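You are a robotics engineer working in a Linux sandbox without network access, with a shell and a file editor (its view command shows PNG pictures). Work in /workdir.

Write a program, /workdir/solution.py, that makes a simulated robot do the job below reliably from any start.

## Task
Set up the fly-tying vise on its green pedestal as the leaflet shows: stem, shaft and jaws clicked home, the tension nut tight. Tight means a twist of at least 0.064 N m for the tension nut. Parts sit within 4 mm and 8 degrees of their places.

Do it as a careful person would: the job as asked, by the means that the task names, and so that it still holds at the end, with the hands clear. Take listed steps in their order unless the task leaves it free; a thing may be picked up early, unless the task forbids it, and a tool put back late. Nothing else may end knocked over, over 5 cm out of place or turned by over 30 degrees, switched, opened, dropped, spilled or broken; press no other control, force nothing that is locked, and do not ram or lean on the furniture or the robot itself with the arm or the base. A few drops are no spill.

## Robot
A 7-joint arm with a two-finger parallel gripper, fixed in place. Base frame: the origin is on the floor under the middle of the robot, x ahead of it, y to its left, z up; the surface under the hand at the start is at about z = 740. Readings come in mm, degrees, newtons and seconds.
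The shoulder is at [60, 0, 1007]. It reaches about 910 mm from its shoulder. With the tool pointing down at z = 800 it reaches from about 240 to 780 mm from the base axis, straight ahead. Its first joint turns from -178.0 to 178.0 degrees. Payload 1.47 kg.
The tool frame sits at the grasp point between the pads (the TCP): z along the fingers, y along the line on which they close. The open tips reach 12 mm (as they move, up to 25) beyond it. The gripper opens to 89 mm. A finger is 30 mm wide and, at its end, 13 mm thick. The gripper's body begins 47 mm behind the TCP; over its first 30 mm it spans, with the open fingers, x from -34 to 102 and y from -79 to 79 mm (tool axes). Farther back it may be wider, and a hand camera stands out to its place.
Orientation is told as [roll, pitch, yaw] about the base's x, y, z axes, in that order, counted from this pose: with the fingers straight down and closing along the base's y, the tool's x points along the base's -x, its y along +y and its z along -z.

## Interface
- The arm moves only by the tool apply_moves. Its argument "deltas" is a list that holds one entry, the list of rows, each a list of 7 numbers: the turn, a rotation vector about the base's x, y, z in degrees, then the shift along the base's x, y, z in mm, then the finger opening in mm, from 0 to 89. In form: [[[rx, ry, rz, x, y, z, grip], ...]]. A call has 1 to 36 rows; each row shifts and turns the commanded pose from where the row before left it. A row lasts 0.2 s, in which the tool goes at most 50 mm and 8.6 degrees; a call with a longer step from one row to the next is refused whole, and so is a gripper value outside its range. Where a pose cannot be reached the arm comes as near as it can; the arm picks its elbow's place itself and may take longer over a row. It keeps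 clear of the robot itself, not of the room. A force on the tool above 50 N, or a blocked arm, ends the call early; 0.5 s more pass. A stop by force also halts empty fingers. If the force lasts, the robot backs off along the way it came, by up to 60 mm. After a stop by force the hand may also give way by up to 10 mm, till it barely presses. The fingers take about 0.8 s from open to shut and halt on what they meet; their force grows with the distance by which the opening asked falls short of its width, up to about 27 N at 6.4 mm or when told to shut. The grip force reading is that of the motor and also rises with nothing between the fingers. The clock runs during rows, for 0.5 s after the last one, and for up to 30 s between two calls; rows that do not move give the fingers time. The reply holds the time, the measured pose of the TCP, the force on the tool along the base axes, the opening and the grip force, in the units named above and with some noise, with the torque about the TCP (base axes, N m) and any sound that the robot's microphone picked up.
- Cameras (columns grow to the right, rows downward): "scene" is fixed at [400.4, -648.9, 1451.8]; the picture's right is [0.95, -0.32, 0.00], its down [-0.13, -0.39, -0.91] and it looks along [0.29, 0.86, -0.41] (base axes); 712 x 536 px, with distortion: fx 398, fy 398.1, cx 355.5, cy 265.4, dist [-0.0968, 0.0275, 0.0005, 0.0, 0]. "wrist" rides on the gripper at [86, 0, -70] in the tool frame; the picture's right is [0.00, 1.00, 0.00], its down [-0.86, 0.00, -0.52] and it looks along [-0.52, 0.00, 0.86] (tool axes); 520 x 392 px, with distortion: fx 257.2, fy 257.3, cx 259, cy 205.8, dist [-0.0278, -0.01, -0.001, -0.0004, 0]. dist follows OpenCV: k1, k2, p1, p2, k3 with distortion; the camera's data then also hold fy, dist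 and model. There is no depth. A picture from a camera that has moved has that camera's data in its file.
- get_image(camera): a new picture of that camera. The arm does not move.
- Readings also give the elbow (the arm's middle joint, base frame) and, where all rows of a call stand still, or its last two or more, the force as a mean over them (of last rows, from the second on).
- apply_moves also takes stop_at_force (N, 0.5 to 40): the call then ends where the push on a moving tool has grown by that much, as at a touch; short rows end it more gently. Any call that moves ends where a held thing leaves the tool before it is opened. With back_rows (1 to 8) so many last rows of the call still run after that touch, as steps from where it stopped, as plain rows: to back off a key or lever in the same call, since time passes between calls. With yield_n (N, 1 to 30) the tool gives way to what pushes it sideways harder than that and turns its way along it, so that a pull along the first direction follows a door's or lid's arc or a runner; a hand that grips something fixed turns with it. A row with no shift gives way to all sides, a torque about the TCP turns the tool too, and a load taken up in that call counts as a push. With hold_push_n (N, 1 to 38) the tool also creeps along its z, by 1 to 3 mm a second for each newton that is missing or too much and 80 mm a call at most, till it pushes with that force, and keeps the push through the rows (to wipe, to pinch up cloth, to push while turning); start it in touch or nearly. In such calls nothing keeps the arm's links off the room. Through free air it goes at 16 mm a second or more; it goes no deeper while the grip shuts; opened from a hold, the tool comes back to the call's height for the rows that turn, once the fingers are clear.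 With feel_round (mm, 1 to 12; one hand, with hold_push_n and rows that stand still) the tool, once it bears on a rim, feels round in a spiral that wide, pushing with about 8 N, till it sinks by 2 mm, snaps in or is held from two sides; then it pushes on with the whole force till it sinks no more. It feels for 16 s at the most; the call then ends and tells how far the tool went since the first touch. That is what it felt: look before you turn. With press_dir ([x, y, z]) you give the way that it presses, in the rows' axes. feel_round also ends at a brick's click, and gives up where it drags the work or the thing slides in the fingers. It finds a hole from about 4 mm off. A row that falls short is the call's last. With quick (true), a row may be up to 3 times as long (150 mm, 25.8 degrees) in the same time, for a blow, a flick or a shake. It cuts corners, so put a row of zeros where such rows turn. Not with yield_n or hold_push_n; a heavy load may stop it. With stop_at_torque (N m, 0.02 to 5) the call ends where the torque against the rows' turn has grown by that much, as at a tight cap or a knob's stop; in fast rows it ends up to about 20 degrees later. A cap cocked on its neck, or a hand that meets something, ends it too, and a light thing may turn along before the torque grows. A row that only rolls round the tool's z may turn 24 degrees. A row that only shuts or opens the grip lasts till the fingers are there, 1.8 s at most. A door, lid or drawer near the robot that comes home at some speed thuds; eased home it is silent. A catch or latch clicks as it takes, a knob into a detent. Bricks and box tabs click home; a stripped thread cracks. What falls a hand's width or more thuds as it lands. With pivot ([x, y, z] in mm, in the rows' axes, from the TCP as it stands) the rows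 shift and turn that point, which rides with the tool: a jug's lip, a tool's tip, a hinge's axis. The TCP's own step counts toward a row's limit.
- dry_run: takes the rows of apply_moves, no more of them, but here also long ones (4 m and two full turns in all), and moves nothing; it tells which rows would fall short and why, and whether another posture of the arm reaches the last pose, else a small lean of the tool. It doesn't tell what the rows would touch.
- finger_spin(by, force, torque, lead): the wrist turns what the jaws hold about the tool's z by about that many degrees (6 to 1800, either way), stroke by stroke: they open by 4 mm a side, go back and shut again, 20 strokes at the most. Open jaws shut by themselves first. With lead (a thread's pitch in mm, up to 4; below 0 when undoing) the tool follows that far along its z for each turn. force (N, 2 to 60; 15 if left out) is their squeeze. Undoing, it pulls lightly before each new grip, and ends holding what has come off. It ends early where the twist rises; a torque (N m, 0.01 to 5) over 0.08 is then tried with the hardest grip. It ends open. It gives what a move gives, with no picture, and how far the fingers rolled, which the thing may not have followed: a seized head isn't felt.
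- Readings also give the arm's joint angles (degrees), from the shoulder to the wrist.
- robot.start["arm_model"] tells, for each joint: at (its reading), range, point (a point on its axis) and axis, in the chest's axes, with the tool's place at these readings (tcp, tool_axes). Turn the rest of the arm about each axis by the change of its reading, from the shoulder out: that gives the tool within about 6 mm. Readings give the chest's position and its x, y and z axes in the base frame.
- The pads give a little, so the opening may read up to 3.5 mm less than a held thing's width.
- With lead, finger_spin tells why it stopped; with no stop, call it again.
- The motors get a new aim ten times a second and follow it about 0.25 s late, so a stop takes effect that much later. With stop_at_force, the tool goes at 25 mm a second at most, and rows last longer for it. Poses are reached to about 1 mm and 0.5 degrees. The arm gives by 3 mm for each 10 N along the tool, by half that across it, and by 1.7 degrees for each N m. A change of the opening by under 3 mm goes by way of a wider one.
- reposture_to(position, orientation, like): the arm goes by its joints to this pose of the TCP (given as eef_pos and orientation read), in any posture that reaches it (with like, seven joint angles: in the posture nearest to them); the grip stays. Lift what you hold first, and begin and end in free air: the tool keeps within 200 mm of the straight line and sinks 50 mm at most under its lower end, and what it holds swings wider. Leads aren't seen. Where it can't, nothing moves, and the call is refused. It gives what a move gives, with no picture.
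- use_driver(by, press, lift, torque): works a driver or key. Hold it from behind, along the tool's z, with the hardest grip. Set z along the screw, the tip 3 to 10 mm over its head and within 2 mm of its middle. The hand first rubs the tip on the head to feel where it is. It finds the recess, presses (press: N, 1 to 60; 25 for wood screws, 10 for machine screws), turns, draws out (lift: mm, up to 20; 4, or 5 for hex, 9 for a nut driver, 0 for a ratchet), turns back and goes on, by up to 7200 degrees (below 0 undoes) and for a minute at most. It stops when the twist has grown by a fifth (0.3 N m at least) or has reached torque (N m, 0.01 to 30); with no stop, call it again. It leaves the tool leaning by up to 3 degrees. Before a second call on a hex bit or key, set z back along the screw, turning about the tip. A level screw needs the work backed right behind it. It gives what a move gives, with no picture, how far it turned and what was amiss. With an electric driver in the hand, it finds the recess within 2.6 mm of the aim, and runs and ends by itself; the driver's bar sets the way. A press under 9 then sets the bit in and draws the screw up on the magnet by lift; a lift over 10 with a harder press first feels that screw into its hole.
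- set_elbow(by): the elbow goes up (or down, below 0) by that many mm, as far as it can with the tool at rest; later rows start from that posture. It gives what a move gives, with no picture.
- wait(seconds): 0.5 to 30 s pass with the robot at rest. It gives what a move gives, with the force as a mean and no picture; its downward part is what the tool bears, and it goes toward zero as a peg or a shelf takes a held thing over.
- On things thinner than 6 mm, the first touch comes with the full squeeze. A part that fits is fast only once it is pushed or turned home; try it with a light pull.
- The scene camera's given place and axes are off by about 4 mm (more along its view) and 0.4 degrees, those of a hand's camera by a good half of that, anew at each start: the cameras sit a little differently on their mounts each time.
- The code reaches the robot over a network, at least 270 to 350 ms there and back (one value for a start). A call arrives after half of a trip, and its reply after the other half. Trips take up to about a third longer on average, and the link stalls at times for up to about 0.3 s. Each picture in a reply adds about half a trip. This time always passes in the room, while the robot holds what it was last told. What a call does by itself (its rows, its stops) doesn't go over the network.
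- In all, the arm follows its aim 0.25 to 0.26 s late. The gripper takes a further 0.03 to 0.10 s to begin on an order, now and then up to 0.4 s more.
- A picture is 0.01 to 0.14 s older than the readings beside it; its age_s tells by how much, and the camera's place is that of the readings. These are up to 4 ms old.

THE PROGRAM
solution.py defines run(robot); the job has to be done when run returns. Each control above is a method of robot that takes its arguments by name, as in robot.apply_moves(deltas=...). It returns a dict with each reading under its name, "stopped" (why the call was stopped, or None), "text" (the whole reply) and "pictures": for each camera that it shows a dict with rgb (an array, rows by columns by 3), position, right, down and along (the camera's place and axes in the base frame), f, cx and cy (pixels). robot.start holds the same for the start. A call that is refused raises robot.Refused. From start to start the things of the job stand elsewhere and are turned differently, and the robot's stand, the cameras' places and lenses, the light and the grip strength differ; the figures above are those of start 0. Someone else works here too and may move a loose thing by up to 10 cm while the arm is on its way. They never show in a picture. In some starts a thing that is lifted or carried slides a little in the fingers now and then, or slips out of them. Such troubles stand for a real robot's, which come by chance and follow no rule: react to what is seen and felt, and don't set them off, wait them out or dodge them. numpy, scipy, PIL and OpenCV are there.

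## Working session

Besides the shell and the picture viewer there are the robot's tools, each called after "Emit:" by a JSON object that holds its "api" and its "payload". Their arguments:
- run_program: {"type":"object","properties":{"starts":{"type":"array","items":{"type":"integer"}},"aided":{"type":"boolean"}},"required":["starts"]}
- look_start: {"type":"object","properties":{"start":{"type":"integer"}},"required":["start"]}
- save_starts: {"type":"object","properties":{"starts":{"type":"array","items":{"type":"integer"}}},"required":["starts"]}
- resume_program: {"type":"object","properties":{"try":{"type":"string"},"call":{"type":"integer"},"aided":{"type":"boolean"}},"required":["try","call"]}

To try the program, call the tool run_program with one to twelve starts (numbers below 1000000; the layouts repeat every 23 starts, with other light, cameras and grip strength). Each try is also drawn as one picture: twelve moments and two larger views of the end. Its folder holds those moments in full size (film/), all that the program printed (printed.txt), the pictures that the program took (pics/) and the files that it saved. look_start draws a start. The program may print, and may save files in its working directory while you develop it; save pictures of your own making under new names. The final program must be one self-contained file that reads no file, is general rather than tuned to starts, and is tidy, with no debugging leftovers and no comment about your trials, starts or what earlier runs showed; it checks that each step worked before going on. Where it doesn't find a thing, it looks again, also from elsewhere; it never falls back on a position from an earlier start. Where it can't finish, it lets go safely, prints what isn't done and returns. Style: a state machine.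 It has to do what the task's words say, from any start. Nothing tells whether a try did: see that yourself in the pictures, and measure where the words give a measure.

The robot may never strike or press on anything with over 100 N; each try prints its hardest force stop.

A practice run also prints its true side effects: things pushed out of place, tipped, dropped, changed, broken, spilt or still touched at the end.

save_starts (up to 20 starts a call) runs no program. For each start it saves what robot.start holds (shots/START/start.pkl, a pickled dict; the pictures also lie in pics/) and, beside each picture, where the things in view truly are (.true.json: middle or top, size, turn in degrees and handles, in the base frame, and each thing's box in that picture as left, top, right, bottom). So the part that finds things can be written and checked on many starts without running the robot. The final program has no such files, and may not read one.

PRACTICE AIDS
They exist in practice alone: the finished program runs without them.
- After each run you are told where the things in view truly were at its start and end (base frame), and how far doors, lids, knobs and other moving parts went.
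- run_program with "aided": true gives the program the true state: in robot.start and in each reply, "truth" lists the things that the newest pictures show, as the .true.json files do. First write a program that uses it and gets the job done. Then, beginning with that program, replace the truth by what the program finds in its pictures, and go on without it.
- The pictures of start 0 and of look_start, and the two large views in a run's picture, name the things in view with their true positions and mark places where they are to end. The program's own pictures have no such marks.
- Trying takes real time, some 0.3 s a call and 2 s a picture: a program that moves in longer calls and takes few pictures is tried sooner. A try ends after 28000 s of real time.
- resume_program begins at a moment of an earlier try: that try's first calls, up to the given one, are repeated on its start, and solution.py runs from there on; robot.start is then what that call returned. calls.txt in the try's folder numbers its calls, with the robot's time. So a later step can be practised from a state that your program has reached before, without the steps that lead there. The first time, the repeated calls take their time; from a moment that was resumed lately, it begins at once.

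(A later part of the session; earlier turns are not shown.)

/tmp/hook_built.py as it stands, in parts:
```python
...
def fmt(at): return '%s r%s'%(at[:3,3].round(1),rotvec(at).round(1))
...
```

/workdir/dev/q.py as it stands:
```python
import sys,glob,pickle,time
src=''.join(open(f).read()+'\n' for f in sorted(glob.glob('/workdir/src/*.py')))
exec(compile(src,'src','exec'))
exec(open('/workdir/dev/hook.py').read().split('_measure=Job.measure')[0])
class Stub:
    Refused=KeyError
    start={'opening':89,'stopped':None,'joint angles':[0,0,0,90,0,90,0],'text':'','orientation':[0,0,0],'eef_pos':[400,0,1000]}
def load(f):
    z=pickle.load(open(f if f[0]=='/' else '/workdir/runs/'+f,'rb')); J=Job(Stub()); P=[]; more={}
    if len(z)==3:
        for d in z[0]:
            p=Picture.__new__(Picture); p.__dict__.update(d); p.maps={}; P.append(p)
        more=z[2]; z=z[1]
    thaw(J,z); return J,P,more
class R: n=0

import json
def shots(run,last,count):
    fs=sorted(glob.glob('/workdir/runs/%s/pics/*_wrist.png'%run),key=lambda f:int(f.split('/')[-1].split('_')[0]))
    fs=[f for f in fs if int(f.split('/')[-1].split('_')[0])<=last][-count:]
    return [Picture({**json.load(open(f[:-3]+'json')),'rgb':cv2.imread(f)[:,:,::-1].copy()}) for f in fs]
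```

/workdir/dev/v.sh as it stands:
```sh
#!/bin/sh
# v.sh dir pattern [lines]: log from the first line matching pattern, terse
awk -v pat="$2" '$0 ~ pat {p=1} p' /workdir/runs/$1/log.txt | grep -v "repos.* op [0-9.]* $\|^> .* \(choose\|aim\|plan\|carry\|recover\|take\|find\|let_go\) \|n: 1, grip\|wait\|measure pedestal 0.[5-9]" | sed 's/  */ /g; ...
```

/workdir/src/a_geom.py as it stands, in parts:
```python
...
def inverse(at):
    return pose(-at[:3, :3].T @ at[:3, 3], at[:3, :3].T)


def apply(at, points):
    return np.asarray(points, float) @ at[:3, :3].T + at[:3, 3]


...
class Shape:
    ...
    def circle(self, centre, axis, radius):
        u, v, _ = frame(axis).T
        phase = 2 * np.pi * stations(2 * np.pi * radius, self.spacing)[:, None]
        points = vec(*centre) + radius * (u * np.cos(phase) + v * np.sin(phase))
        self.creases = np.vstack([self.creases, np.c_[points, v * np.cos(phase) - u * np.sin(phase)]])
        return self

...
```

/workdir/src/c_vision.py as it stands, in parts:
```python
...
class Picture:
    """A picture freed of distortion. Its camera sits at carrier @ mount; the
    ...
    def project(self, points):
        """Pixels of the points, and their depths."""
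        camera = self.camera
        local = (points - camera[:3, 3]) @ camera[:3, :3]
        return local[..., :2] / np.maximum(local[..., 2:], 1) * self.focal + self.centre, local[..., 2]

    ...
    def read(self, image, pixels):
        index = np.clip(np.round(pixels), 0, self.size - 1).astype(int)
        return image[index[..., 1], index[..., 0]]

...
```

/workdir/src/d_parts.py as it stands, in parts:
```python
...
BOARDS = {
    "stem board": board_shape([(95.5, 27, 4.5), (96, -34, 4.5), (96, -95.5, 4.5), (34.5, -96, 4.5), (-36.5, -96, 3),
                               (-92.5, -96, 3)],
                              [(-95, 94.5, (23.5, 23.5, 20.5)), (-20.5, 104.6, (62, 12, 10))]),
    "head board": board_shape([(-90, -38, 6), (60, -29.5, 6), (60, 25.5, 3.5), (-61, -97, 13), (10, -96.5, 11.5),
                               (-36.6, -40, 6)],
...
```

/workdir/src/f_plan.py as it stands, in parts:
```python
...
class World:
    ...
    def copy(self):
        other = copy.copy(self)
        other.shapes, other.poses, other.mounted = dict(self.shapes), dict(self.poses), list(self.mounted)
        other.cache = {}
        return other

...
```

```bash
cd /workdir/dev; ./v.sh 042_start8 "> .* aim sight plate" 60
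```

```text
 measure sight arm 0.61 moved [ 0. -0.4 0.1] [-0.4 0.4 0.1] rel [-0.3 0.1 1. ] r[-0.9 -3.1 0.7] err [-0.1 0. -0.3] 3
 close sight plate 0.53 [244. 561.7 747. ] r[ -0.2 0. -33.3] moved [-1.2 2.2 -1.3] tilt 0 err [ 0.1 0.7 -0.7] 3
 plan fit g0.0 c0.0 lean 0/3 short 0 w 2.4 [ 0. 0. 65.8] r[ 0. 180. 0.] 0s
 measure sight plate 0.69 moved [ 0.4 0.2 -0. ] [ 0.1 0.1 -0.2] err [ 0.5 0.9 -0.7] 1
 678 {saf: 4, sum: [-0.1, -0.1, -45.0], n: 16, grip: 11.4} [244.4, 561.7, 814.7] F [-0.1, 0.0, 0.3] op 11.4 
 681 {saf: 8, sum: [0.0, 0.0, 45.0], n: 16} [243.7, 561.8, 858.0] F [0.5, -0.2, 0.0] op 2.0 left -87.4 side [ 131.7 -322.9 -19.7] 
 slid False true [0.4 0. 2.1] 0.78
> 685 put_on sight plate cpu 66
 686 {push: 4, n: 17} [379.6, 229.8, 929.0] F [0.4, -0.6, 4.1] op 2.0 left 3.1 side [-0.5 -0.4 -0. ] 
 687 {push: 4, n: 5} [379.5, 229.8, 929.0] F [0.0, -0.4, 3.9] op 2.0 left 2.5 side [-0.3 -0.2 -0. ] 
 688 {saf: 5, sum: [0.3, -0.8, 14.6], n: 8} [379.1, 226.9, 940.3] F [0.2, 0.3, 0.5] op 2.0 left 15.7 side [0. 1.9 0.1] 
 690 {push: 4, n: 16} [378.2, 230.1, 927.7] F [0.5, -1.1, 3.2] op 2.0 left 2.9 side [ 0.3 -0.2 -0. ] 
 691 {push: 4, n: 5} [378.7, 230.3, 927.6] F [-1.2, -0.5, 5.5] op 2.0 left 2.9 side [-0.3 -0.3 -0. ] 
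 692 {saf: 5, sum: [0.3, -0.7, 14.3], n: 8} [378.3, 229.7, 940.1] F [0.3, -0.1, -0.4] op 2.0 left 14.8 side [-0.2 -0.3 -0. ] 
 694 {push: 4, n: 16} [380.4, 231.3, 927.3] F [0.1, -0.7, 4.4] op 2.0 left 2.8 side [-1.3 -1. -0. ] 
 695 {push: 4, n: 5} [380.3, 231.4, 927.3] F [-0.3, -1.6, 4.1] op 2.0 left 2.8 side [-1.1 -1.2 -0. ] 
 696 {saf: 5, sum: [0.3, -0.7, 14.4], n: 8} [378.3, 229.0, 938.7] F [-0.6, -1.4, 0.7] op 2.0 left 14.5 side [ 0.2 -0.7 -0. ] 
 698 {push: 4, n: 16} [378.2, 230.0, 930.6] F [0.3, -0.7, 3.2] op 2.0 left 5.2 side [ 1. 0.4 -0. ] 
 699 {push: 4, n: 7} [378.7, 230.2, 930.5] F [0.3, -1.8, 2.9] op 2.0 left 5.2 side [ 0.7 -0.1 -0. ] 
 700 {saf: 5, sum: [0.3, -0.6, 12.0], n: 7} [377.6, 228.7, 939.1] F [-0.1, -0.4, -0.1] op 2.0 left 14.1 side [1.6 0.7 0. ] 
 702 {push: 4, n: 16} [380.9, 231.3, 931.3] F [1.3, -1.1, 3.8] op 2.0 left 5.9 side [-2.2 -1.5 -0. ] 
 703 {push: 4, n: 7} [380.8, 231.5, 931.2] F [0.6, -1.5, 3.2] op 2.0 left 5.9 side [-2. -1.8 -0. ] 
! SETBACK 703 put_on sight plate it sticks 5.9 mm short of its place
 705 {saf: 5, sum: [-1.2, -3.6, 38.3], n: 8} [377.5, 227.7, 967.9] F [-0.3, 0.0, -1.2] op 2.0 left 43.1 side [ 2.3 -0.5 -0.1] 
 measure bobbin cradle 0.49 moved [-0. -0. -0.] [-0. -0. -1.6] rel [ 0.3 -0.6 -0.1] r[-0.9 -4.2 -1.2] err [-0.3 -0.6 -1.2] 3
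 measure sight arm 0.53 moved [-0.1 0.1 -0.1] [0.2 0. 0.8] rel [-0.1 0.1 0.9] r[-1. -3.3 1.5] err [ 0.2 -0. 0.4] 3
 measure sight arm 0.63 moved [-0.1 0.6 -0.9] [-0.1 -0.1 -0.1] rel [ 0.4 -0.2 0. ] r[-1. -3.1 1.4] err [ 0. 0.5 -0.3] 3
 plan fit g0.0 c0.1 lean -1/3 short 0 w 2.4 [ 0. 0. 65.8] r[ 0. 180. 0.] 0s
 slid False true [ 1.9 -0.4 8.1] 0.84
> 728 put_on sight plate cpu 68
 729 {push: 4, n: 17} [381.7, 231.3, 934.7] F [-0.4, -0.5, 3.1] op 2.0 left 10.1 side [-0.8 -0.4 -0. ] 
 730 {push: 4, n: 10} [381.5, 231.6, 934.7] F [0.4, -0.4, 3.8] op 2.0 left 10.1 side [-0.6 -0.6 -0. ] 
 731 {saf: 5, sum: [0.1, -0.4, 7.1], n: 4} [380.6, 229.8, 940.2] F [0.5, -0.3, -0.3] op 2.0 left 15.7 side [ 0.5 -0.4 -0. ] 
 733 {push: 4, n: 16} [381.1, 231.5, 933.6] F [-0.5, -1.4, 3.1] op 2.0 left 9.9 side [ 0.2 -0.4 -0. ] 
 734 {push: 4, n: 10} [381.1, 231.5, 933.5] F [-0.4, -0.9, 3.6] op 2.0 left 9.8 side [ 0.3 -0.3 -0. ] 
 735 {saf: 5, sum: [0.2, -0.4, 7.4], n: 4} [381.7, 231.0, 938.7] F [-0.3, 0.5, 0.8] op 2.0 left 14.4 side [-0.3 -0.5 -0. ] 
 737 {push: 4, n: 16} [382.4, 231.4, 935.6] F [-0.1, -1.2, 2.1] op 2.0 left 10.3 side [-1.1 -0.9 -0. ] 
 738 {push: 4, n: 10} [382.2, 231.5, 935.6] F [-0.1, -0.1, 3.7] op 2.0 left 10.3 side [-1.1 -0.9 -0. ] 
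 739 {saf: 5, sum: [0.1, -0.4, 6.9], n: 4} [382.7, 231.3, 938.6] F [-0.5, -0.1, 0.3] op 2.0 left 15.0 side [-1.4 -0.5 0. ] 
 741 {push: 4, n: 16} [379.9, 230.0, 935.0] F [0.2, -0.2, 3.6] op 2.0 left 10.2 side [1.1 1.2 0. ] 
 742 {push: 4, n: 10} [380.3, 230.3, 934.9] F [-0.2, -1.5, 5.1] op 2.0 left 10.2 side [0.6 0.4 0. ] 
 743 {saf: 5, sum: [0.1, -0.4, 7.0], n: 4} [379.8, 229.9, 938.6] F [-0.2, -0.6, -0.2] op 2.0 left 14.5 side [1.7 0.9 0. ] 
 745 {push: 4, n: 16} [383.7, 232.0, 933.9] F [-1.5, -0.3, 5.4] op 2.0 left 10.1 side [-2.6 -1.6 -0. ] 
 746 {push: 4, n: 10} [383.5, 232.1, 933.9] F [0.0, -1.3, 3.8] op 2.0 left 10.0 side [-2. -1.6 -0. ] 
! SETBACK 746 put_on sight plate it sticks 10.0 mm short of its place
 748 {saf: 5, sum: [-1.4, -3.4, 34.1], n: 7} [379.8, 228.1, 966.2] F [-0.3, -0.8, 0.2] op 2.0 left 41.6 side [ 1. 0.2 -0. ] 
 measure bobbin cradle 0.46 moved [-0.1 0. -0. ] [-0.1 -0. -0.9] rel [ 0.4 -0.5 -0.1] r[-0.9 -4.1 -2.1] err [ 0.5 -0.8 -1.1] 3
 measure sight arm 0.57 moved [-0.1 0. 0. ] [-0. 0. 0.3] rel [ 0.4 -0.2 0. ] r[-1. -3.1 1.7] err [ 0. 0.1 -0.3] 3
 measure sight arm 0.59 moved [-0.1 0.8 0.8] [ 0.3 0.1 -0.1] rel [ 1.1 -0.6 0.8] r[-1.1 -3.4 1.5] err [-0.1 0.8 0.1] 3
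 plan fit g0.0 c0.1 lean -1/4 short 0 w 2.4 [ 0. 0. 65.8] r[ 0. 180. 0.] 0s
 slid False true [ 4.3 -0.1 11.5] 0.84
> 771 put_on sight plate cpu 70
 772 {push: 4, n: 17} [380.0, 229.8, 938.2] F [-0.3, -0.8, 3.7] op 2.0 left 13.8 side [-0.2 -0.1 0. ] 
 773 {push: 4, n: 13} [380.3, 229.9, 938.1] F [-0.6, -0.3, 3.9] op 2.0 left 13.3 side [ 0. -0.2 -0. ] 
 774 {saf: 5, sum: [0.1, -0.2, 3.9], n: 2} [380.6, 230.1, 938.0] F [0.8, -0.9, -0.1] op 2.0 left 14.1 side [-0.1 -0. -0. ] 
 776 {push: 4, n: 16} [381.3, 228.9, 937.1] F [0.1, -0.5, 3.2] op 2.0 left 13.1 side [0.2 0.8 0. ] 
 777 {push: 4, n: 13} [381.2, 228.9, 937.1] F [0.3, -0.8, 4.6] op 2.0 left 13.2 side [0.2 0.8 0. ] 
 778 {saf: 5, sum: [0.1, -0.2, 4.0], n: 2} [379.3, 229.1, 940.6] F [-0.2, 0.5, -0.7] op 2.0 left 15.5 side [ 1.7 0.2 -0. ] 
 780 {push: 4, n: 16} [381.2, 230.7, 937.7] F [0.8, -1.5, 3.4] op 2.0 left 13.2 side [-0.6 -0.5 -0. ] 
 781 {push: 4, n: 13} [381.4, 230.9, 937.6] F [0.0, -1.3, 4.4] op 2.0 left 13.3 side [-0.9 -1. -0. ] 
```

```bash
cd /workdir/dev; grep -n "SETBACK" ../runs/042_start8/log.txt | cut -c1-120; grep -B22 "SETBACK.*passed its limit" ../runs/042_start8/log.txt | cut -c1-200
```

```text
727:! SETBACK 703 put_on sight plate it sticks 5.9 mm short of its place
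776:! SETBACK 746 put_on sight plate it sticks 10.0 mm short of its place
825:! SETBACK 789 put_on sight plate it sticks 13.0 mm short of its place
868:! SETBACK 826 put_on sight plate it sticks 17.1 mm short of its place
914:! SETBACK 866 put_on sight plate it sticks 20.5 mm short of its place
945:! SETBACK 897 check sight plate it is not on the vise
1047:! SETBACK 1023 find sight plate a move was stopped (the force on the tool passed its limit at 50 N (the readings ar
1118:! SETBACK 1103 check sight plate it is not on the vise
1163:! SETBACK 1148 plan sight plate the hand has no room for it
1238:! SETBACK 1235 plan sight plate the hand has no room for it
1270:! SETBACK 1265 plan sight plate the hand has no room for it
1304:! SETBACK 1297 plan sight plate the hand has no room for it
1441:! SETBACK 1465 check sight plate it is not on the vise
> 1002 choose sight plate cpu 102
> 1002 aim sight plate cpu 102
   1003 repos  t 1788.2 [558.8, 8.7, 876.9] F [0.1, -0.2, -0.2] op 88.6 
   1004 repos  t 1790.1 [492.2, 191.1, 928.3] F [0.7, 0.2, 0.6] op 88.6 
   1006 repos  t 1793.1 [381.4, 301.7, 1048.5] F [-0.3, -0.3, -0.2] op 88.6 
   1007 repos  t 1794.3 [382.1, 302.8, 997.6] F [-0.1, 0.3, -0.1] op 88.6 
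   1009 repos  t 1796.7 [283.1, 448.9, 929.3] F [1.1, 0.1, -0.3] op 88.6 
 measure pedestal 0.63 moved [-0.9  0.9 -0. ] [-0.   0.   0.4]  err [ 0.2  0.2 -0.2] 3
 measure bobbin cradle 0.56 moved [-0.  0.  0.] [-0.1 -0.  -5.8] rel [ 0.5 -0.3  0. ] r[ -1.2  -3.5 -12.6] err [-0.4  0.3 -1.4] 3
 measure sight arm 0.51 moved [ 0.1  0.1 -0.2] [  0.3  -0.1 -45.2] rel [0.6 0.6 0.8] r[ -2.3  -3.5 -46.8] err [-0.6  1.4 -0.3] 3
   1011 repos  t 1801.0 [330.4, 359.0, 958.0] F [-0.9, -0.3, -0.2] op 88.6 
   1012 repos  t 1803.1 [333.2, 271.9, 962.9] F [0.1, 0.5, 1.0] op 88.6 
   1013 repos  t 1804.3 [332.8, 271.8, 912.7] F [0.4, 0.4, 1.1] op 88.6 
   1015 repos  t 1807.1 [315.5, 245.5, 924.1] F [0.9, -0.4, 0.6] op 88.6 
   1016 repos  t 1809.2 [290.9, 243.6, 983.7] F [0.4, -0.7, 0.2] op 88.6 
   1017 repos  t 1810.6 [290.9, 243.2, 932.6] F [-0.8, -0.2, 0.0] op 88.6 
   1019 repos  t 1812.9 [263.5, 204.1, 912.6] F [0.5, 0.4, 0.2] op 88.6 
 measure sight arm 0.43 moved [ 1.5 -1.5  0.1] [-1.4 -2.  -0.4] rel [-1.5  0.4  0.9] r[ -3.8  -1.5 -47.1] err [0.3 0.2 0.1] 3
> 1020 find sight plate cpu 104
   1021 repos  t 1816.2 [366.2, 274.2, 920.9] F [0.1, -0.8, -0.7] op 88.6 
   1022 repos  t 1818.3 [479.6, 322.9, 907.3] F [-0.9, 0.3, -0.7] op 88.6 
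   1023 repos  t 1819.6 [480.9, 322.8, 883.0] F [-1.4, 0.2, 5.0] op 88.6 stopped: the force on the tool passed its limit at 50 N (the readings are from after the stop); the commanded pose is now the m
! SETBACK 1023 find sight plate a move was stopped (the force on the tool passed its limit at 50 N (the readings are from after the stop); the commanded pose is now the measured one)
```

```bash
cd /workdir/dev; for s in 4 7 0 11; do echo == $s; grep -E "drags|saf|stop_at_force: 25|SETBACK.*slide|> .* drag" ../runs/042_start$s/log.txt | sed 's/  */ /g; s/the force on the tool changed by as much as was asked/touch/; s/the commanded pose.*//; s/apply {stop_at_force: 25,//; s/, grip: 0.0//' | cut -c1-150 | head -42; done
```

```text
== 4
 drags RRRRRRRRSSSSS park [] 7s
> 298 drag stem cpu 47
 305  sum: [18.1, -1.9, 1.7], n: 7} t 517.4 [483.7, 222.6, 782.1] F [4.1, 0.2, -0.1] op 25.4 stopped in row 5: touch; 
! SETBACK 305 drag stem the pedestal does not slide
 drags RRRRRRRRSSSS park [] 2s
> 317 drag stem cpu 50
 324  sum: [18.2, -1.7, 1.7], n: 7} t 554.8 [487.6, 222.6, 781.1] F [1.4, -0.3, 2.2] op 25.2 stopped in row 6: touch; 
! SETBACK 324 drag stem the pedestal does not slide
 drags RRRRRRRSSSSS park [] 3s
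> 342 drag stem cpu 52
 349  sum: [18.9, -1.2, 2.3], n: 7} t 599.7 [492.3, 221.7, 781.4] F [2.6, 0.2, 0.7] op 25.2 stopped in row 5: touch; 
! SETBACK 349 drag stem the pedestal does not slide
 drags RRRRRRSSSSS park [] 2s
> 397 drag stem cpu 64
 404  sum: [17.8, -0.5, 1.9], n: 6} t 692.6 [496.7, 219.8, 781.5] F [1.3, -0.6, 2.0] op 25.3 stopped in row 5: touch; 
! SETBACK 404 drag stem the pedestal does not slide
 drags RRRRRRRRSSSS park [] 2s
> 416 drag stem cpu 66
 423  sum: [17.3, 0.0, 1.6], n: 6} t 727.9 [507.6, 219.2, 781.7] F [-13.0, -1.6, 5.7] op 25.1 
 424  sum: [18.2, 2.2, -0.0], n: 7} t 730.2 [526.0, 219.5, 780.6] F [-13.0, -3.3, 7.0] op 25.1 
 425  sum: [17.9, 4.1, -0.0], n: 7} t 732.6 [543.5, 223.3, 781.9] F [4.1, -0.2, -2.4] op 25.1 stopped in row 7: touch; 
! SETBACK 425 drag stem the pedestal does not slide
 drags SSSSSSSSSS park [] 2s
> 438 drag stem cpu 68
 443  sum: [1.4, -11.9, 0.0], n: 4} t 767.3 [518.2, 337.7, 783.1] F [-1.1, 10.0, -0.6] op 22.0 
 444  sum: [-16.3, -2.8, 0.0], n: 6} t 769.4 [506.5, 329.0, 783.5] F [3.7, 4.5, 0.2] op 22.0 
 445  sum: [2.6, -11.7, 0.0], n: 4} t 771.0 [505.6, 322.0, 784.1] F [-2.2, 9.0, 0.4] op 22.0 
 446  sum: [-15.9, -4.5, 0.0], n: 6} t 773.1 [494.1, 312.9, 784.0] F [4.8, 6.5, 0.1] op 22.0 
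 drags SSSSS park [] 1s
> 457 drag stem cpu 69
 464  sum: [-15.4, -6.2, 0.0], n: 6} t 806.8 [481.3, 311.1, 785.1] F [6.5, 4.4, 0.0] op 22.2 
 465  sum: [-14.6, -7.7, 0.0], n: 6} t 808.9 [467.5, 304.6, 785.7] F [6.5, 4.2, -0.5] op 22.2 
 466  sum: [-13.7, -9.2, 0.0], n: 6} t 811.0 [453.0, 295.9, 785.0] F [5.3, 4.3, 0.3] op 22.2 
 467  sum: [-12.7, -10.6, 0.0], n: 6} t 813.1 [438.8, 285.5, 785.7] F [5.6, 6.2, 0.1] op 22.2 
 drags park ['washer'] 6s
== 7
 drags SSSSSSSS park [] 6s
> 233 drag stem cpu 33
 239  sum: [14.8, -7.3, -0.0], n: 6} t 419.0 [290.2, 215.5, 783.4] F [-9.4, 2.3, 3.0] op 21.8 
 240  sum: [15.5, -5.7, -0.0], n: 6} t 421.1 [304.5, 208.2, 783.1] F [-11.0, 1.6, 3.2] op 21.8 
 241  sum: [16.0, -4.1, 0.0], n: 6} t 422.9 [314.4, 205.9, 785.2] F [3.3, -2.7, 0.4] op 21.8 stopped in row 5: touch; 
! SETBACK 241 drag stem the pedestal does not slide
 drags SSSSS park [] 1s
> 252 drag stem cpu 34
 257  sum: [16.3, -2.9, 0.0], n: 6} t 453.9 [324.7, 201.0, 785.2] F [2.3, -1.8, 0.4] op 21.9 stopped in row 6: touch; 
! SETBACK 257 drag stem the pedestal does not slide
 drags SSSS park [] 1s
> 268 drag stem cpu 35
 273  sum: [16.5, -1.4, 0.0], n: 6} t 485.4 [334.2, 199.4, 782.3] F [2.5, -3.4, -0.1] op 22.2 stopped in row 6: touch; 
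! SETBACK 273 drag stem the pedestal does not slide
 drags SSSS park [] 1s
> 323 drag stem cpu 48
 329  sum: [16.6, 0.1, 0.0], n: 6} t 579.0 [346.8, 197.2, 782.2] F [-9.3, -2.7, -0.5] op 22.0 
 330  sum: [16.5, 1.8, 0.0], n: 6} t 581.5 [363.0, 197.6, 782.8] F [1.9, -2.5, -0.1] op 22.0 stopped in row 6: touch; 
! SETBACK 330 drag stem the pedestal does not slide
 drags SS park [] 1s
> 342 drag stem cpu 49
 347  sum: [16.1, 3.7, 0.0], n: 6} t 613.1 [374.7, 200.2, 784.2] F [-9.0, -2.4, 3.0] op 22.2 
 348  sum: [15.7, 5.4, 0.0], n: 6} t 615.1 [387.4, 202.5, 783.8] F [-12.1, -6.6, 6.0] op 22.2 
 drags park ['washer'] 6s
== 0
 drags SSSSSSSS park [] 6s
> 230 drag stem cpu 33
 236  sum: [4.7, 11.0, 0.0], n: 4} t 395.1 [255.6, 309.5, 782.5] F [-7.3, -18.8, 10.1] op 21.9 
 237  sum: [-14.9, 7.3, 0.0], n: 6} t 397.1 [249.4, 319.1, 782.8] F [-2.5, 1.8, -1.5] op 21.9 stopped in row 6: touch; 
! SETBACK 237 drag stem the pedestal does not slide
 drags SSSSSSS park [] 2s
> 249 drag stem cpu 35
 255  sum: [-14.2, 8.5, 0.0], n: 6} t 429.0 [237.2, 323.1, 783.8] F [4.9, -4.6, 1.9] op 22.1 
 256  sum: [6.7, 9.9, 0.0], n: 4} t 430.6 [237.7, 325.9, 783.8] F [-6.6, -16.9, 9.7] op 22.1 
 257  sum: [-13.2, 10.0, 0.0], n: 6} t 432.7 [230.2, 339.4, 782.8] F [3.1, -9.4, 1.1] op 22.1 
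 258  sum: [-12.1, 11.3, 0.0], n: 6} t 434.7 [219.9, 351.6, 782.1] F [5.7, -9.9, 0.5] op 22.1 
 drags S park [] 1s
> 268 drag stem cpu 36
 275  sum: [-10.7, 12.6, 0.0], n: 6} t 464.9 [210.5, 359.5, 784.0] F [3.6, -6.7, 1.5] op 21.8 
 drags park [] 6s
== 11
 drags SSS park [] 8s
> 231 drag stem cpu 37
 238  sum: [7.0, 15.0, -0.0], n: 6} t 410.8 [436.0, 274.1, 783.9] F [2.8, 2.0, -0.3] op 21.9 stopped in row 5: touch; 
! SETBACK 238 drag stem the pedestal does not slide
 drags park [] 5s
```

```bash
cd /workdir/dev; awk '/SETBACK 866/{p=1} p' ../runs/042_start8/log.txt | grep -v "^>" | sed 's/  */ /g; s/ t [0-9.]* / /' | cut -c1-170 | head -90 | awk 'NR<32 || NR>62'
```

```text
! SETBACK 866 put_on sight plate it sticks 20.5 mm short of its place
 867 wait {seconds: 0.5} [379.8, 230.7, 945.2] F [-0.2, -0.6, 3.7] op 0.0 left 20.5 side [-0.9 -2. -0.1] 
 868 apply {sum: [0.0, 0.0, 0.0], n: 1, grip: 9.0} [380.3, 230.7, 945.6] F [0.4, -0.8, 4.6] op 7.9 
 869 apply {stop_at_force: 8, sum: [-0.4, -3.2, 23.6], n: 5, grip: 9.0} [380.1, 227.3, 966.2] F [0.1, 0.3, 0.5] op 7.9 
 870 repos [369.4, 326.8, 998.7] F [0.0, 0.4, 0.8] op 7.9 
 871 apply {sum: [0.0, 0.0, 0.0], n: 1, grip: 89.0} [369.4, 326.8, 998.8] F [-0.3, 0.0, -0.6] op 88.6 
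 873 repos [415.4, 157.3, 979.3] F [-0.2, -0.8, 0.2] op 88.6 
 874 repos [414.9, 156.3, 927.9] F [0.6, -0.2, 0.2] op 88.6 
 876 repos [414.0, 157.0, 978.3] F [-0.3, -0.3, 0.2] op 88.6 
 877 repos [356.2, 254.5, 965.5] F [-0.1, -0.3, -0.1] op 88.6 
 878 repos [329.6, 390.7, 1028.4] F [-0.1, -0.3, 0.0] op 88.6 
 879 repos [328.1, 391.2, 978.6] F [0.2, -0.2, 0.5] op 88.6 
 measure pedestal 0.55 moved [ 0.1 0.5 -0. ] [-0. -0. -0.2] err [ 0.7 -0.3 -0.2] 3
 measure bobbin cradle 0.51 moved [-0.1 0.1 -0. ] [-0.1 -0.1 -1.7] rel [ 0.5 -0.4 0. ] r[-1.1 -3.7 -7. ] err [ 0. -0. -1.7] 3
 measure sight arm 0.53 moved [-0.1 0.1 -0. ] [ 0.1 0. -2.4] rel [0.3 0.2 0.2] r[-0.9 -3.2 -1.8] err [ 0.4 0.7 -0.2] 3
 881 repos [386.7, 259.4, 997.8] F [0.1, 0.0, -0.6] op 88.6 
 882 repos [386.8, 259.7, 947.4] F [-0.4, -0.2, 0.3] op 88.6 
 884 repos [387.3, 260.0, 996.9] F [-0.8, 0.7, -0.5] op 88.6 
 885 repos [394.3, 287.1, 973.4] F [-0.6, 0.1, 0.0] op 88.6 
 886 repos [372.8, 311.5, 948.5] F [0.3, 0.4, 0.1] op 88.6 
 888 repos [353.8, 315.2, 966.5] F [0.4, -1.1, 0.7] op 88.6 
 889 repos [342.0, 310.6, 996.8] F [0.9, -0.8, -0.4] op 88.6 
 890 repos [343.0, 309.8, 946.4] F [-0.8, 0.7, 1.0] op 88.6 
 measure sight arm 0.66 moved [-0.4 0.1 0.7] [ 0.7 0.3 -0.2] rel [0.6 0.4 0.8] r[-1.1 -3.9 -2. ] err [-0.1 0.6 -0.4] 3
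 892 repos [336.7, 246.3, 960.2] F [-0.1, -0.6, 0.1] op 88.6 
 894 repos [367.6, 219.4, 967.2] F [0.8, 0.1, -1.1] op 88.6 
 896 repos [408.6, 215.6, 959.3] F [0.1, 0.8, 0.5] op 88.6 
 measure sight plate 0.56 moved [ 5.1 -7. 1. ] [ 1.1 -1.5 -0.2] rel [-6.7 4.5 -5.9] r[-2.9 -3.9 -2.1] err [-0.2 -0.3 -1. ] 3
! SETBACK 897 check sight plate it is not on the vise
 898 wait {seconds: 0.5} [408.7, 215.6, 959.3] F [0.2, 0.1, -0.8] op 88.6 
 899 repos [416.2, 92.2, 985.1] F [-0.6, 0.3, -0.8] op 88.6 
 947 repos [366.7, 235.2, 982.4] F [-0.3, 0.2, 0.0] op 88.6 
 948 repos [367.2, 276.5, 928.1] F [0.7, 0.2, 0.1] op 88.6 
 949 repos [372.3, 283.1, 912.8] F [0.0, 0.1, 0.1] op 88.6 
 measure sight arm 0.46 moved [-0.2 -0.2 0.2] [-0.5 0.2 -0. ] rel [0.6 0.7 1. ] r[-0.6 -3.7 -1.7] err [0.3 0.4 0.2] 3
 951 repos [372.9, 283.9, 963.2] F [0.5, -0.3, 0.3] op 88.6 
 952 repos [269.4, 315.9, 968.5] F [-0.2, 0.2, 0.9] op 88.6 
 953 repos [268.6, 316.8, 908.3] F [0.6, -0.7, -0.5] op 88.6 
 954 repos [268.5, 315.8, 858.6] F [1.2, -0.4, -0.8] op 88.6 
 956 repos [269.2, 315.9, 907.4] F [0.3, -0.3, 0.6] op 88.6 
 957 repos [313.5, 360.3, 932.0] F [0.5, 0.5, -0.2] op 88.6 
 958 repos [331.3, 380.3, 947.7] F [0.2, -0.4, 0.8] op 88.6 
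 959 repos [332.2, 382.2, 897.7] F [0.4, -0.9, 0.3] op 88.6 
 961 repos [314.9, 362.9, 929.3] F [-0.2, 0.5, -1.0] op 88.6 
 962 repos [284.4, 336.5, 933.7] F [-0.2, 0.1, 0.0] op 88.6 
 963 repos [282.7, 336.5, 882.6] F [-0.6, 0.4, 0.2] op 88.6 
 close sight plate 0.20 [301. 347.2 798.5] r[ 35.9 85.8 -44.4] moved [-0.7 15.1 17.2] tilt 90 err [-56.3 98.8 -91.4] 3
 965 repos [250.4, 310.4, 929.3] F [0.1, 0.0, 0.7] op 88.6 
 967 repos [302.2, 319.6, 942.6] F [-0.6, -0.5, 0.4] op 88.6 
 969 repos [319.9, 279.0, 941.6] F [0.5, 0.0, 0.4] op 88.6 
 971 repos [331.4, 258.6, 928.3] F [-0.8, 0.4, 0.5] op 88.6 
 972 repos [353.4, 245.6, 930.1] F [-0.2, -0.5, -0.1] op 88.6 
 974 repos [322.6, 336.3, 941.3] F [0.1, 0.2, 0.2] op 88.6 
 hunt ['sight plate'] []
 976 repos [224.8, 323.3, 957.7] F [-1.1, 0.5, 0.2] op 88.6 
 977 repos [137.1, 295.1, 946.4] F [-0.2, -0.1, -0.2] op 88.6 
 979 repos [275.5, 217.6, 947.6] F [-0.1, 0.1, 0.1] op 88.6 
 981 repos [355.1, 80.6, 1036.4] F [0.3, -0.4, 0.3] op 88.6 
 982 repos [356.1, 81.1, 986.6] F [0.1, 0.1, 0.6] op 88.6 
```

```bash
cd /workdir/dev; ./v.sh 042_start7 "> .* aim sight arm" 22; ls ../runs/042_start7/f*sight_arm* | head -4
```

```text
 measure stem 0.60 moved [ 0.2 0.7 -0.2] [ 0. -0.1 -0. ] rel [-0. -0.1 -0.4] r[-0.1 0. -0. ] err [ 0.3 0. -0.8] 3
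 close sight arm 0.66 [264.9 410.1 748.4] r[ -1.9 3.2 -101.1] moved [ 0.2 -0.7 1.1] tilt 3 err [-0.2 -0.6 -0.2] 3
 plan fit g0.1 c0.4 lean 2/5 short 0 w 19.7 [ 0. -1.7 26.3] r[-124.7 -124.7 -5.4] 0s
 measure sight arm 0.63 moved [-0.2 0.3 -0.9] [-0.2 -0.4 -0.1] err [-0.4 -0.3 -1.1] 1
 624 {saf: 4, sum: [1.3, 0.1, -40.0], n: 14, grip: 28.7} [264.3, 410.7, 784.4] F [0.0, -0.5, 1.1] op 28.2 stopped in row 14: touch; the commanded pose now lies on the row's line, as far
! SETBACK 624 take sight arm the fingers met something on their way
 626 {saf: 8, sum: [-1.4, -0.4, 35.6], n: 8, grip: 28.7} [263.0, 408.7, 821.7] F [-0.3, 0.5, -0.3] op 28.2 
 measure bobbin cradle 0.53 moved [-0. 0.1 0. ] [-0.1 0. -0.1] rel [ 0.9 -0.1 -1.3] r[ 0.4 -3.5 -0.1] err [-0.7 -1.2 -1.6] 3
 measure stem 0.67 moved [ 0.1 -0.3 0. ] [-0.1 0.1 -0. ] rel [ 0.2 0. -0.3] r[-0.1 -0.1 -0. ] err [-0. -0.2 -0.8] 3
 close sight arm 0.63 [264.7 410.3 748.6] r[ -1.6 2.6 -101.2] moved [-0.2 0.3 0.2] tilt 3 err [-0.4 -0.3 -0. ] 3
 plan fit g0.1 c0.3 lean 2/5 short 0 w 19.7 [ 0. -1.7 26.3] r[-124.7 -124.7 -5.4] 0s
 measure sight arm 0.62 moved [-0.1 -0. -0.4] [ 0.3 -0.1 -0.2] err [-0.4 -0.5 -0.1] 1
 657 {saf: 4, sum: [1.7, -0.1, -40.0], n: 14, grip: 28.7} [262.8, 411.5, 785.9] F [0.2, 0.3, 1.0] op 28.1 stopped in row 14: touch; the commanded pose now lies on the row's line, as far
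! SETBACK 657 take sight arm the fingers met something on their way
 659 {saf: 8, sum: [-0.2, -1.0, 35.1], n: 8, grip: 28.7} [263.8, 410.1, 819.5] F [0.6, 0.7, 0.5] op 28.1 
 measure bobbin cradle 0.53 moved [-0. 0.1 0. ] [-0. 0. 0.3] rel [ 1. 0.1 -1.3] r[ 0.3 -3.6 0.2] err [-0.1 -1.1 -1.7] 3
 measure stem 0.65 moved [-0.2 -0.8 -0.2] [-0.2 -0.1 0. ] rel [ 1.1 -0.2 -0.5] r[-0.1 -0.3 -0. ] err [ 0.3 -0.7 -1. ] 3
 close sight arm 0.63 [264.4 410.1 748.4] r[ -1.7 2.8 -101.2] moved [-0.2 -0.2 -0.2] tilt 3 err [-0.7 -0.5 -0.2] 3
 plan fit g0.1 c0.3 lean 2/5 short 0 w 19.7 [ 0. -1.7 26.3] r[-124.7 -124.7 -5.4] 0s
 measure sight arm 0.61 moved [ 0.2 -0. -0.8] [ 0.2 -0.2 -0. ] err [-0.4 -0.6 -0.8] 1
 691 {saf: 4, sum: [1.5, -0.0, -40.0], n: 14, grip: 28.7} [264.4, 409.9, 784.1] F [0.9, 0.1, 0.5] op 29.2 stopped in row 14: touch; the commanded pose now lies on the row's line, as far
! SETBACK 691 take sight arm the fingers met something on their way
../runs/042_start7/f0619_find_sight_arm.jpg
../runs/042_start7/f0623_take_sight_arm.jpg
../runs/042_start7/f0652_find_sight_arm.jpg
../runs/042_start7/f0656_take_sight_arm.jpg
```

View /workdir/runs/042_start7/f0619_find_sight_arm.jpg

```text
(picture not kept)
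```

```bash
cd /workdir/dev; sed -n 1,200p ../src/b_kinematics.py
```

```text
# ---------------------------------------------------------------------------
# The arm's kinematics and the hand's shape.
# ---------------------------------------------------------------------------

SHOULDER = vec(60, 0, 1007)
UPPER_ARM, FOREARM = vec(52.5, 0, 293), vec(-77.5, 0, 342.6)
WRIST_TO_FLANGE, FLANGE_TO_TCP = vec(-76, 0, 97), vec(0, 0, 149.8)
TOOL_TWIST = np.diag([-1.0, -1, 1])
TOOL_DOWN = np.diag([-1.0, 1, -1])
JOINT_LOW = vec(-170, -110, -170, 3, -170, -90, -170)
JOINT_HIGH = vec(170, 112, 170, 165, 170, 170, 170)
CAMERA_MOUNT = pose((85.5, 0, -70.3), rotation((-24.368, -24.367, 87.587)))
STRIDE = vec(70, 50, 70, 50, 60, 50, 90)
WIDE_OPEN = 89.0


def about(axis, angles):
    """Rotation matrices about y or z, one for each angle."""
    cos, sin = np.cos(np.radians(angles)), np.sin(np.radians(angles))
    result = np.zeros(np.shape(angles) + (3, 3))
    i, j, k = (2, 0, 1) if axis == "y" else (0, 1, 2)
    result[..., i, i] = result[..., j, j] = cos
    result[..., j, i], result[..., i, j], result[..., k, k] = sin, -sin, 1
    return result


def forward(joints):
    """The tool's pose and the places of shoulder, elbow, wrist and flange."""
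    q = np.moveaxis(np.asarray(joints, float), -1, 0)
    upper = about("z", q[0]) @ about("y", q[1]) @ about("z", q[2])
    fore = upper @ about("y", q[3])
    hand = fore @ about("z", q[4]) @ about("y", q[5])
    elbow = SHOULDER + upper @ UPPER_ARM
    wrist = elbow + fore @ FOREARM
    flange = wrist + hand @ WRIST_TO_FLANGE
    tool = np.zeros(q.shape[1:] + (4, 4))
    tool[..., :3, :3] = hand @ about("z", q[6]) @ TOOL_TWIST
    tool[..., :3, 3], tool[..., 3, 3] = flange + hand @ FLANGE_TO_TCP, 1
    return tool, np.stack([SHOULDER + 0 * elbow, elbow, wrist, flange], -2)


def triad(first, second):
    side = unit(np.cross(first, second))
    return np.stack([first, side, np.cross(first, side)], -1)


def postures(tool, rolls=np.arange(-168.0, 169, 2)):
    """The joint angles that reach the pose, for each angle of the last joint."""
    hand = tool[:3, :3] @ TOOL_TWIST @ about("z", -rolls)
    reach = tool[:3, 3] - hand @ (WRIST_TO_FLANGE + FLANGE_TO_TCP) - SHOULDER
    a, b = norm(UPPER_ARM), norm(FOREARM)
    bend = ((reach ** 2).sum(1) - a * a - b * b) / (2 * a * b)
    q4 = angle_between(UPPER_ARM, FOREARM) + np.degrees(np.arccos(np.clip(bend, -1, 1)))
    elbow = about("y", q4)
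    line, own_line = unit(reach), unit(UPPER_ARM + elbow @ FOREARM)
    cos = (own_line * elbow[:, :, 2]).sum(1)
    sin = np.sqrt(1 - cos ** 2)
    lean = (hand[:, :, 1] * line).sum(1)
    u = unit(hand[:, :, 1] - lean[:, None] * line)
    swivel = -cos * lean / np.maximum(sin * np.sqrt(1 - lean ** 2), 1e-9)
    keep = np.tile((np.abs(bend) < 0.985) & (np.abs(swivel) < 1), 2)
    if not keep.any():
        return np.zeros((0, 7))
    aside = np.cross(line, u) * np.sqrt(np.maximum(1 - swivel ** 2, 0))[:, None]
    fore = np.vstack([cos[:, None] * line + sin[:, None] * (swivel[:, None] * u + s * aside) for s in (1, -1)])[keep]
    index = np.tile(np.arange(len(rolls)), 2)[keep]
    upper = triad(line[index], fore) @ triad(own_line[index], elbow[index, :, 2]).transpose(0, 2, 1)
    rest = (upper @ elbow[index]).transpose(0, 2, 1) @ hand[index]
    q = np.degrees(np.c_[np.arctan2(upper[:, 1, 2], upper[:, 0, 2]), np.arccos(np.clip(upper[:, 2, 2], -1, 1)),
                         np.arctan2(upper[:, 2, 1], -upper[:, 2, 0]), np.radians(q4[index]),
                         np.arctan2(-rest[:, 0, 1], rest[:, 1, 1]), np.arctan2(-rest[:, 2, 0], rest[:, 2, 2]),
                         np.radians(rolls[index])])
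    q = np.vstack([q, wrap(q * vec(1, -1, 1, 1, 1, 1, 1) + vec(180, 0, 180, 0, 0, 0, 0))])
    return q[((q > JOINT_LOW) & (q < JOINT_HIGH)).all(1)]


def strain(joints):
    """How awkward postures are: elbow out to the side, joints near their ends."""
    places = forward(joints)[1]
    line = unit(places[..., 2, :] - SHOULDER)
    out = places[..., 1, :] - SHOULDER
    out = unit(out - line * (out * line).sum(-1, keepdims=True))
    swivel = np.degrees(np.arccos(np.clip((out * unit(Z - line * line[..., 2:])).sum(-1), -1, 1)))
    room = np.minimum(joints - JOINT_LOW, JOINT_HIGH - joints)
    return ((swivel / 45) ** 2 + (np.maximum(0, 1 - room / 25) ** 2).sum(-1) + (joints[..., 2] / 90) ** 2
            + (joints[..., 4] / 130) ** 2 + (np.maximum(0, 60 - joints[..., 3]) / 20) ** 2)


def stages(stops):
    """Postures along the straight lines between the stops, in strides that the
    arm takes without choosing another posture; a wrist bent far back needs short ones."""
    found = []
    for first, second in zip(stops, stops[1:]):
        line = np.linspace(first, second, 101)[1:]
        efforts = np.tile(np.abs(second - first) / STRIDE, (100, 1))
        efforts[line[:, 5] < -20, 5] *= 3.3
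        total = efforts.max(1).cumsum() / 100
        count = int(total[-1]) + 1
        found += [*line[np.searchsorted(total, total[-1] * np.arange(1, count) / count)], second]
    return found


def tip_reach(opening):
    """How far the finger tips stand beyond the TCP."""
    return np.sqrt(55 ** 2 - ((opening - 19) / 2) ** 2) - 29.8


def hand_boxes(opening):
    """The hand as boxes in the tool frame: rows of low and high corners. The
    first four are the pads and their backs."""
    tip, half = tip_reach(opening), opening / 2
    fingers = [(-15, half, tip - 38, 15, half + 6, tip), (-15, half + 6, tip - 45, 15, half + 13, tip - 8),
               (-15, half, -50, 15, half + 27, tip - 38)]
    mirrored = [(x0, -y1, z0, x1, -y0, z1) for x0, y0, z0, x1, y1, z1 in fingers]
    body = [(-15, -84, -90, 15, 84, -45), (-37, -52, -150, 37, 52, -47), (-52, -35, -125, -30, 35, -80),
            (30, -18, -110, 114, 18, -62)]
    return np.array(fingers[:2] + mirrored[:2] + [fingers[2], mirrored[2]] + body, float).reshape(-1, 2, 3)


def box_distances(boxes, points):
    """Signed distances, boxes by points."""
    outside = np.maximum(boxes[:, None, 0] - points, points - boxes[:, None, 1])
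    return np.linalg.norm(np.maximum(outside, 0), axis=2) + np.minimum(outside.max(2), 0)


def box_corners(boxes):
    choice = np.array([(i, j, k) for i in (0, 1) for j in (0, 1) for k in (0, 1)])
    return boxes[:, choice, np.arange(3)]
```

```bash
cd /workdir/dev; ls ../runs/042_start7/*.pkl | head -50 | tr '\n' ' '; cat > /tmp/a.py <<'E'
exec(open('q.py').read())
J,P,_=load('042_start7/ck0600.pkl') if os.path.exists('/workdir/runs/042_start7/ck0600.pkl') else load(sorted(f for f in glob.glob('/workdir/runs/042_start7/ck*.pkl') if int(f[-8:-4])<625)[-1])
w=J.world
P=shots('042_start7',619,3)
ims=[]
for p in P:
    im=p.rgb[:,:,::-1].copy()
    for n in BOARDS:
        uv=p.project(apply(w.poses[n],w.shapes[n].cloud))[0]
        for u in uv:
            if np.abs(u).max()<2000: cv2.circle(im,(int(u[0]),int(u[1])),1,(0,255,0),-1)
    ims.append(im[::-1,::-1])
cv2.imwrite('v.png',np.hstack(ims))
print(fmt(w.poses['stem board']))
print(apply(inverse(w.poses['stem board']),w.poses['sight arm'][:3,3]))
E
OMP_NUM_THREADS=1 python /tmp/a.py
```

```text
../runs/042_start7/ck0059.pkl ../runs/042_start7/ck0083.pkl ../runs/042_start7/ck0103.pkl ../runs/042_start7/ck0129.pkl ../runs/042_start7/ck0146.pkl ../runs/042_start7/ck0176.pkl ../runs/042_start7/ck0193.pkl ../runs/042_start7/ck0216.pkl ../runs/042_start7/ck0233.pkl ../runs/042_start7/ck0244.pkl ../runs/042_start7/ck0260.pkl ../runs/042_start7/ck0314.pkl ../runs/042_start7/ck0333.pkl ../runs/042_start7/ck0350.pkl ../runs/042_start7/ck0358.pkl ../runs/042_start7/ck0382.pkl ../runs/042_start7/ck0411.pkl ../runs/042_start7/ck0432.pkl ../runs/042_start7/ck0467.pkl ../runs/042_start7/ck0485.pkl ../runs/042_start7/ck0520.pkl ../runs/042_start7/ck0540.pkl ../runs/042_start7/ck0581.pkl ../runs/042_start7/ck0602.pkl ../runs/042_start7/ck0626.pkl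 ../runs/042_start7/ck0659.pkl ../runs/042_start7/ck0727.pkl ../runs/042_start7/ck0760.pkl ../runs/042_start7/ck0793.pkl ../runs/042_start7/ck0856.pkl ../runs/042_start7/ck0888.pkl ../runs/042_start7/ck0921.pkl ../runs/042_start7/ck0998.pkl ../runs/042_start7/ck1032.pkl ../runs/042_start7/ck1069.pkl ../runs/042_start7/ck1143.pkl ../runs/042_start7/ck1180.pkl ../runs/042_start7/ck1211.pkl ../runs/042_start7/p0158_find_stacker_cup.pkl ../runs/042_start7/p0268_turn_pedestal_pedestal.pkl ../runs/042_start7/p0314_survey.pkl ../runs/042_start7/p0323_turn_pedestal_pedestal.pkl ../runs/042_start7/p0342_turn_pedestal_pedestal.pkl ../runs/042_start7/p0358_turn_pedestal_pedestal.pkl ../runs/042_start7/p0727_survey.pkl ../runs/042_start7/p0856_survey.pkl ../runs/042_start7/p0998_survey.pkl ../runs/042_start7/p1143_survey.pkl [187.5 484.7 748. ] r[  0.    0.  -45.1]
[106.64   2.4   -0.86]
```

View /workdir/dev/v.png

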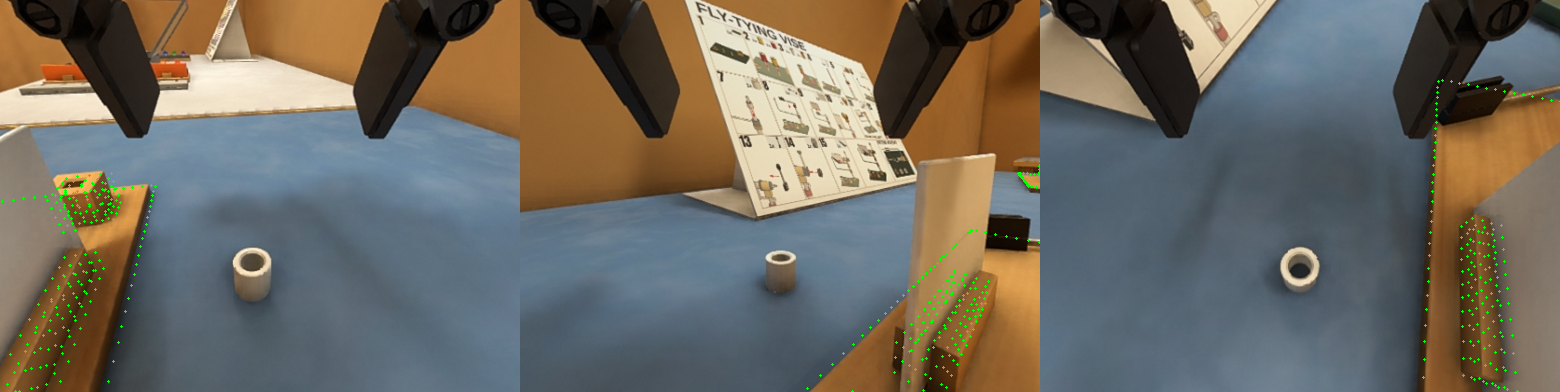

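```bash
cd /workdir/dev; sed -n '618,628p' ../runs/042_start7/calls.txt | cut -c1-120; ls ../runs/042_start7/pics | grep png | awk -F_ '$1>612 && $1<700' | tr '\n' ' '
```

```text
618 1089.8 s reposture_to
619 1090.2 s get_image
620 1092.7 s apply_moves
621 1094.4 s reposture_to
622 1096.0 s reposture_to
623 1096.4 s get_image
624 1100.4 s apply_moves
625 1101.7 s wait
626 1104.2 s apply_moves
627 1105.6 s reposture_to
628 1107.9 s reposture_to
616_wrist.png 620_wrist.png 624_wrist.png 629_wrist.png 641_wrist.png 645_wrist.png 649_wrist.png 651_wrist.png 654_wrist.png 657_wrist.png 659_wrist.png 661_wrist.png 663_wrist.png 667_wrist.png 669_wrist.png 675_wrist.png 679_wrist.png 686_wrist.png 689_wrist.png 692_wrist.png 694_wrist.png 696_wrist.png 699_wrist.png 
```

```bash
cd /workdir/dev; cat ../runs/042_start7/pics/616_wrist.json | head -c 600; echo; cat >> q.py <<'E'
def shots_by_call(run,last,count):
    calls=[l.split() for l in open('/workdir/runs/%s/calls.txt'%run)]
    fs=sorted(glob.glob('/workdir/runs/%s/pics/*_wrist.png'%run),key=lambda f:int(f.split('/')[-1].split('_')[0]))
    n=sum(1 for c in calls if c[0].isdigit() and int(c[0])<=last and c[-1]=='get_image'); tot=sum(1 for c in calls if c[-1]=='get_image')
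    off=len(fs)-tot
    return [Picture({**json.load(open(f[:-3]+'json')),'rgb':cv2.imread(f)[:,:,::-1].copy()}) for f in fs[:n+off][-count:]]
E
sed -i "s/P=shots('042_start7',619,3)/P=shots_by_call('042_start7',623,4)/" /tmp/a.py; cat >> /tmp/a.py <<'E'
ims=[]
for p in P:
    c=p.project(apply(w.poses['stem board'],[(95.5,27,5)]))[0][0]
    k=6; M=np.array([[-k,0,200+k*c[0]],[0,-k,200+k*c[1]]]); im=cv2.warpAffine(p.rgb[:,:,::-1].copy(),M,(400,400),flags=cv2.INTER_CUBIC)
    for z,col in ((0,(0,255,0)),(8,(0,255,255)),(12,(255,0,255))):
        uv=p.project(apply(w.poses['stem board'],[(95.5+4.5*np.cos(a),27+4.5*np.sin(a),z) for a in np.arange(0,6.3,.3)]))[0]
        for u in uv@M[:,:2].T+M[:,2]: cv2.circle(im,(int(u[0]),int(u[1])),1,col,-1)
    ims.append(im)
cv2.imwrite('v.png',np.hstack(ims))
E
OMP_NUM_THREADS=1 python /tmp/a.py
```

```text
{"position": [267.3, 648.1, 866.7], "right": [0.4675, 0.8839, -0.001], "down": [0.7561, -0.3994, 0.5184], "along": [0.4577, -0.2432, -0.8552], "f": 257.2, "cx": 259.0, "cy": 205.8, "fy": 257.3, "dist": [-0.0278, -0.01, -0.001, -0.0004, 0], "model": "radial", "age_s": 0.047}
[187.5 484.7 748. ] r[  0.    0.  -45.1]
[106.64   2.4   -0.86]
```

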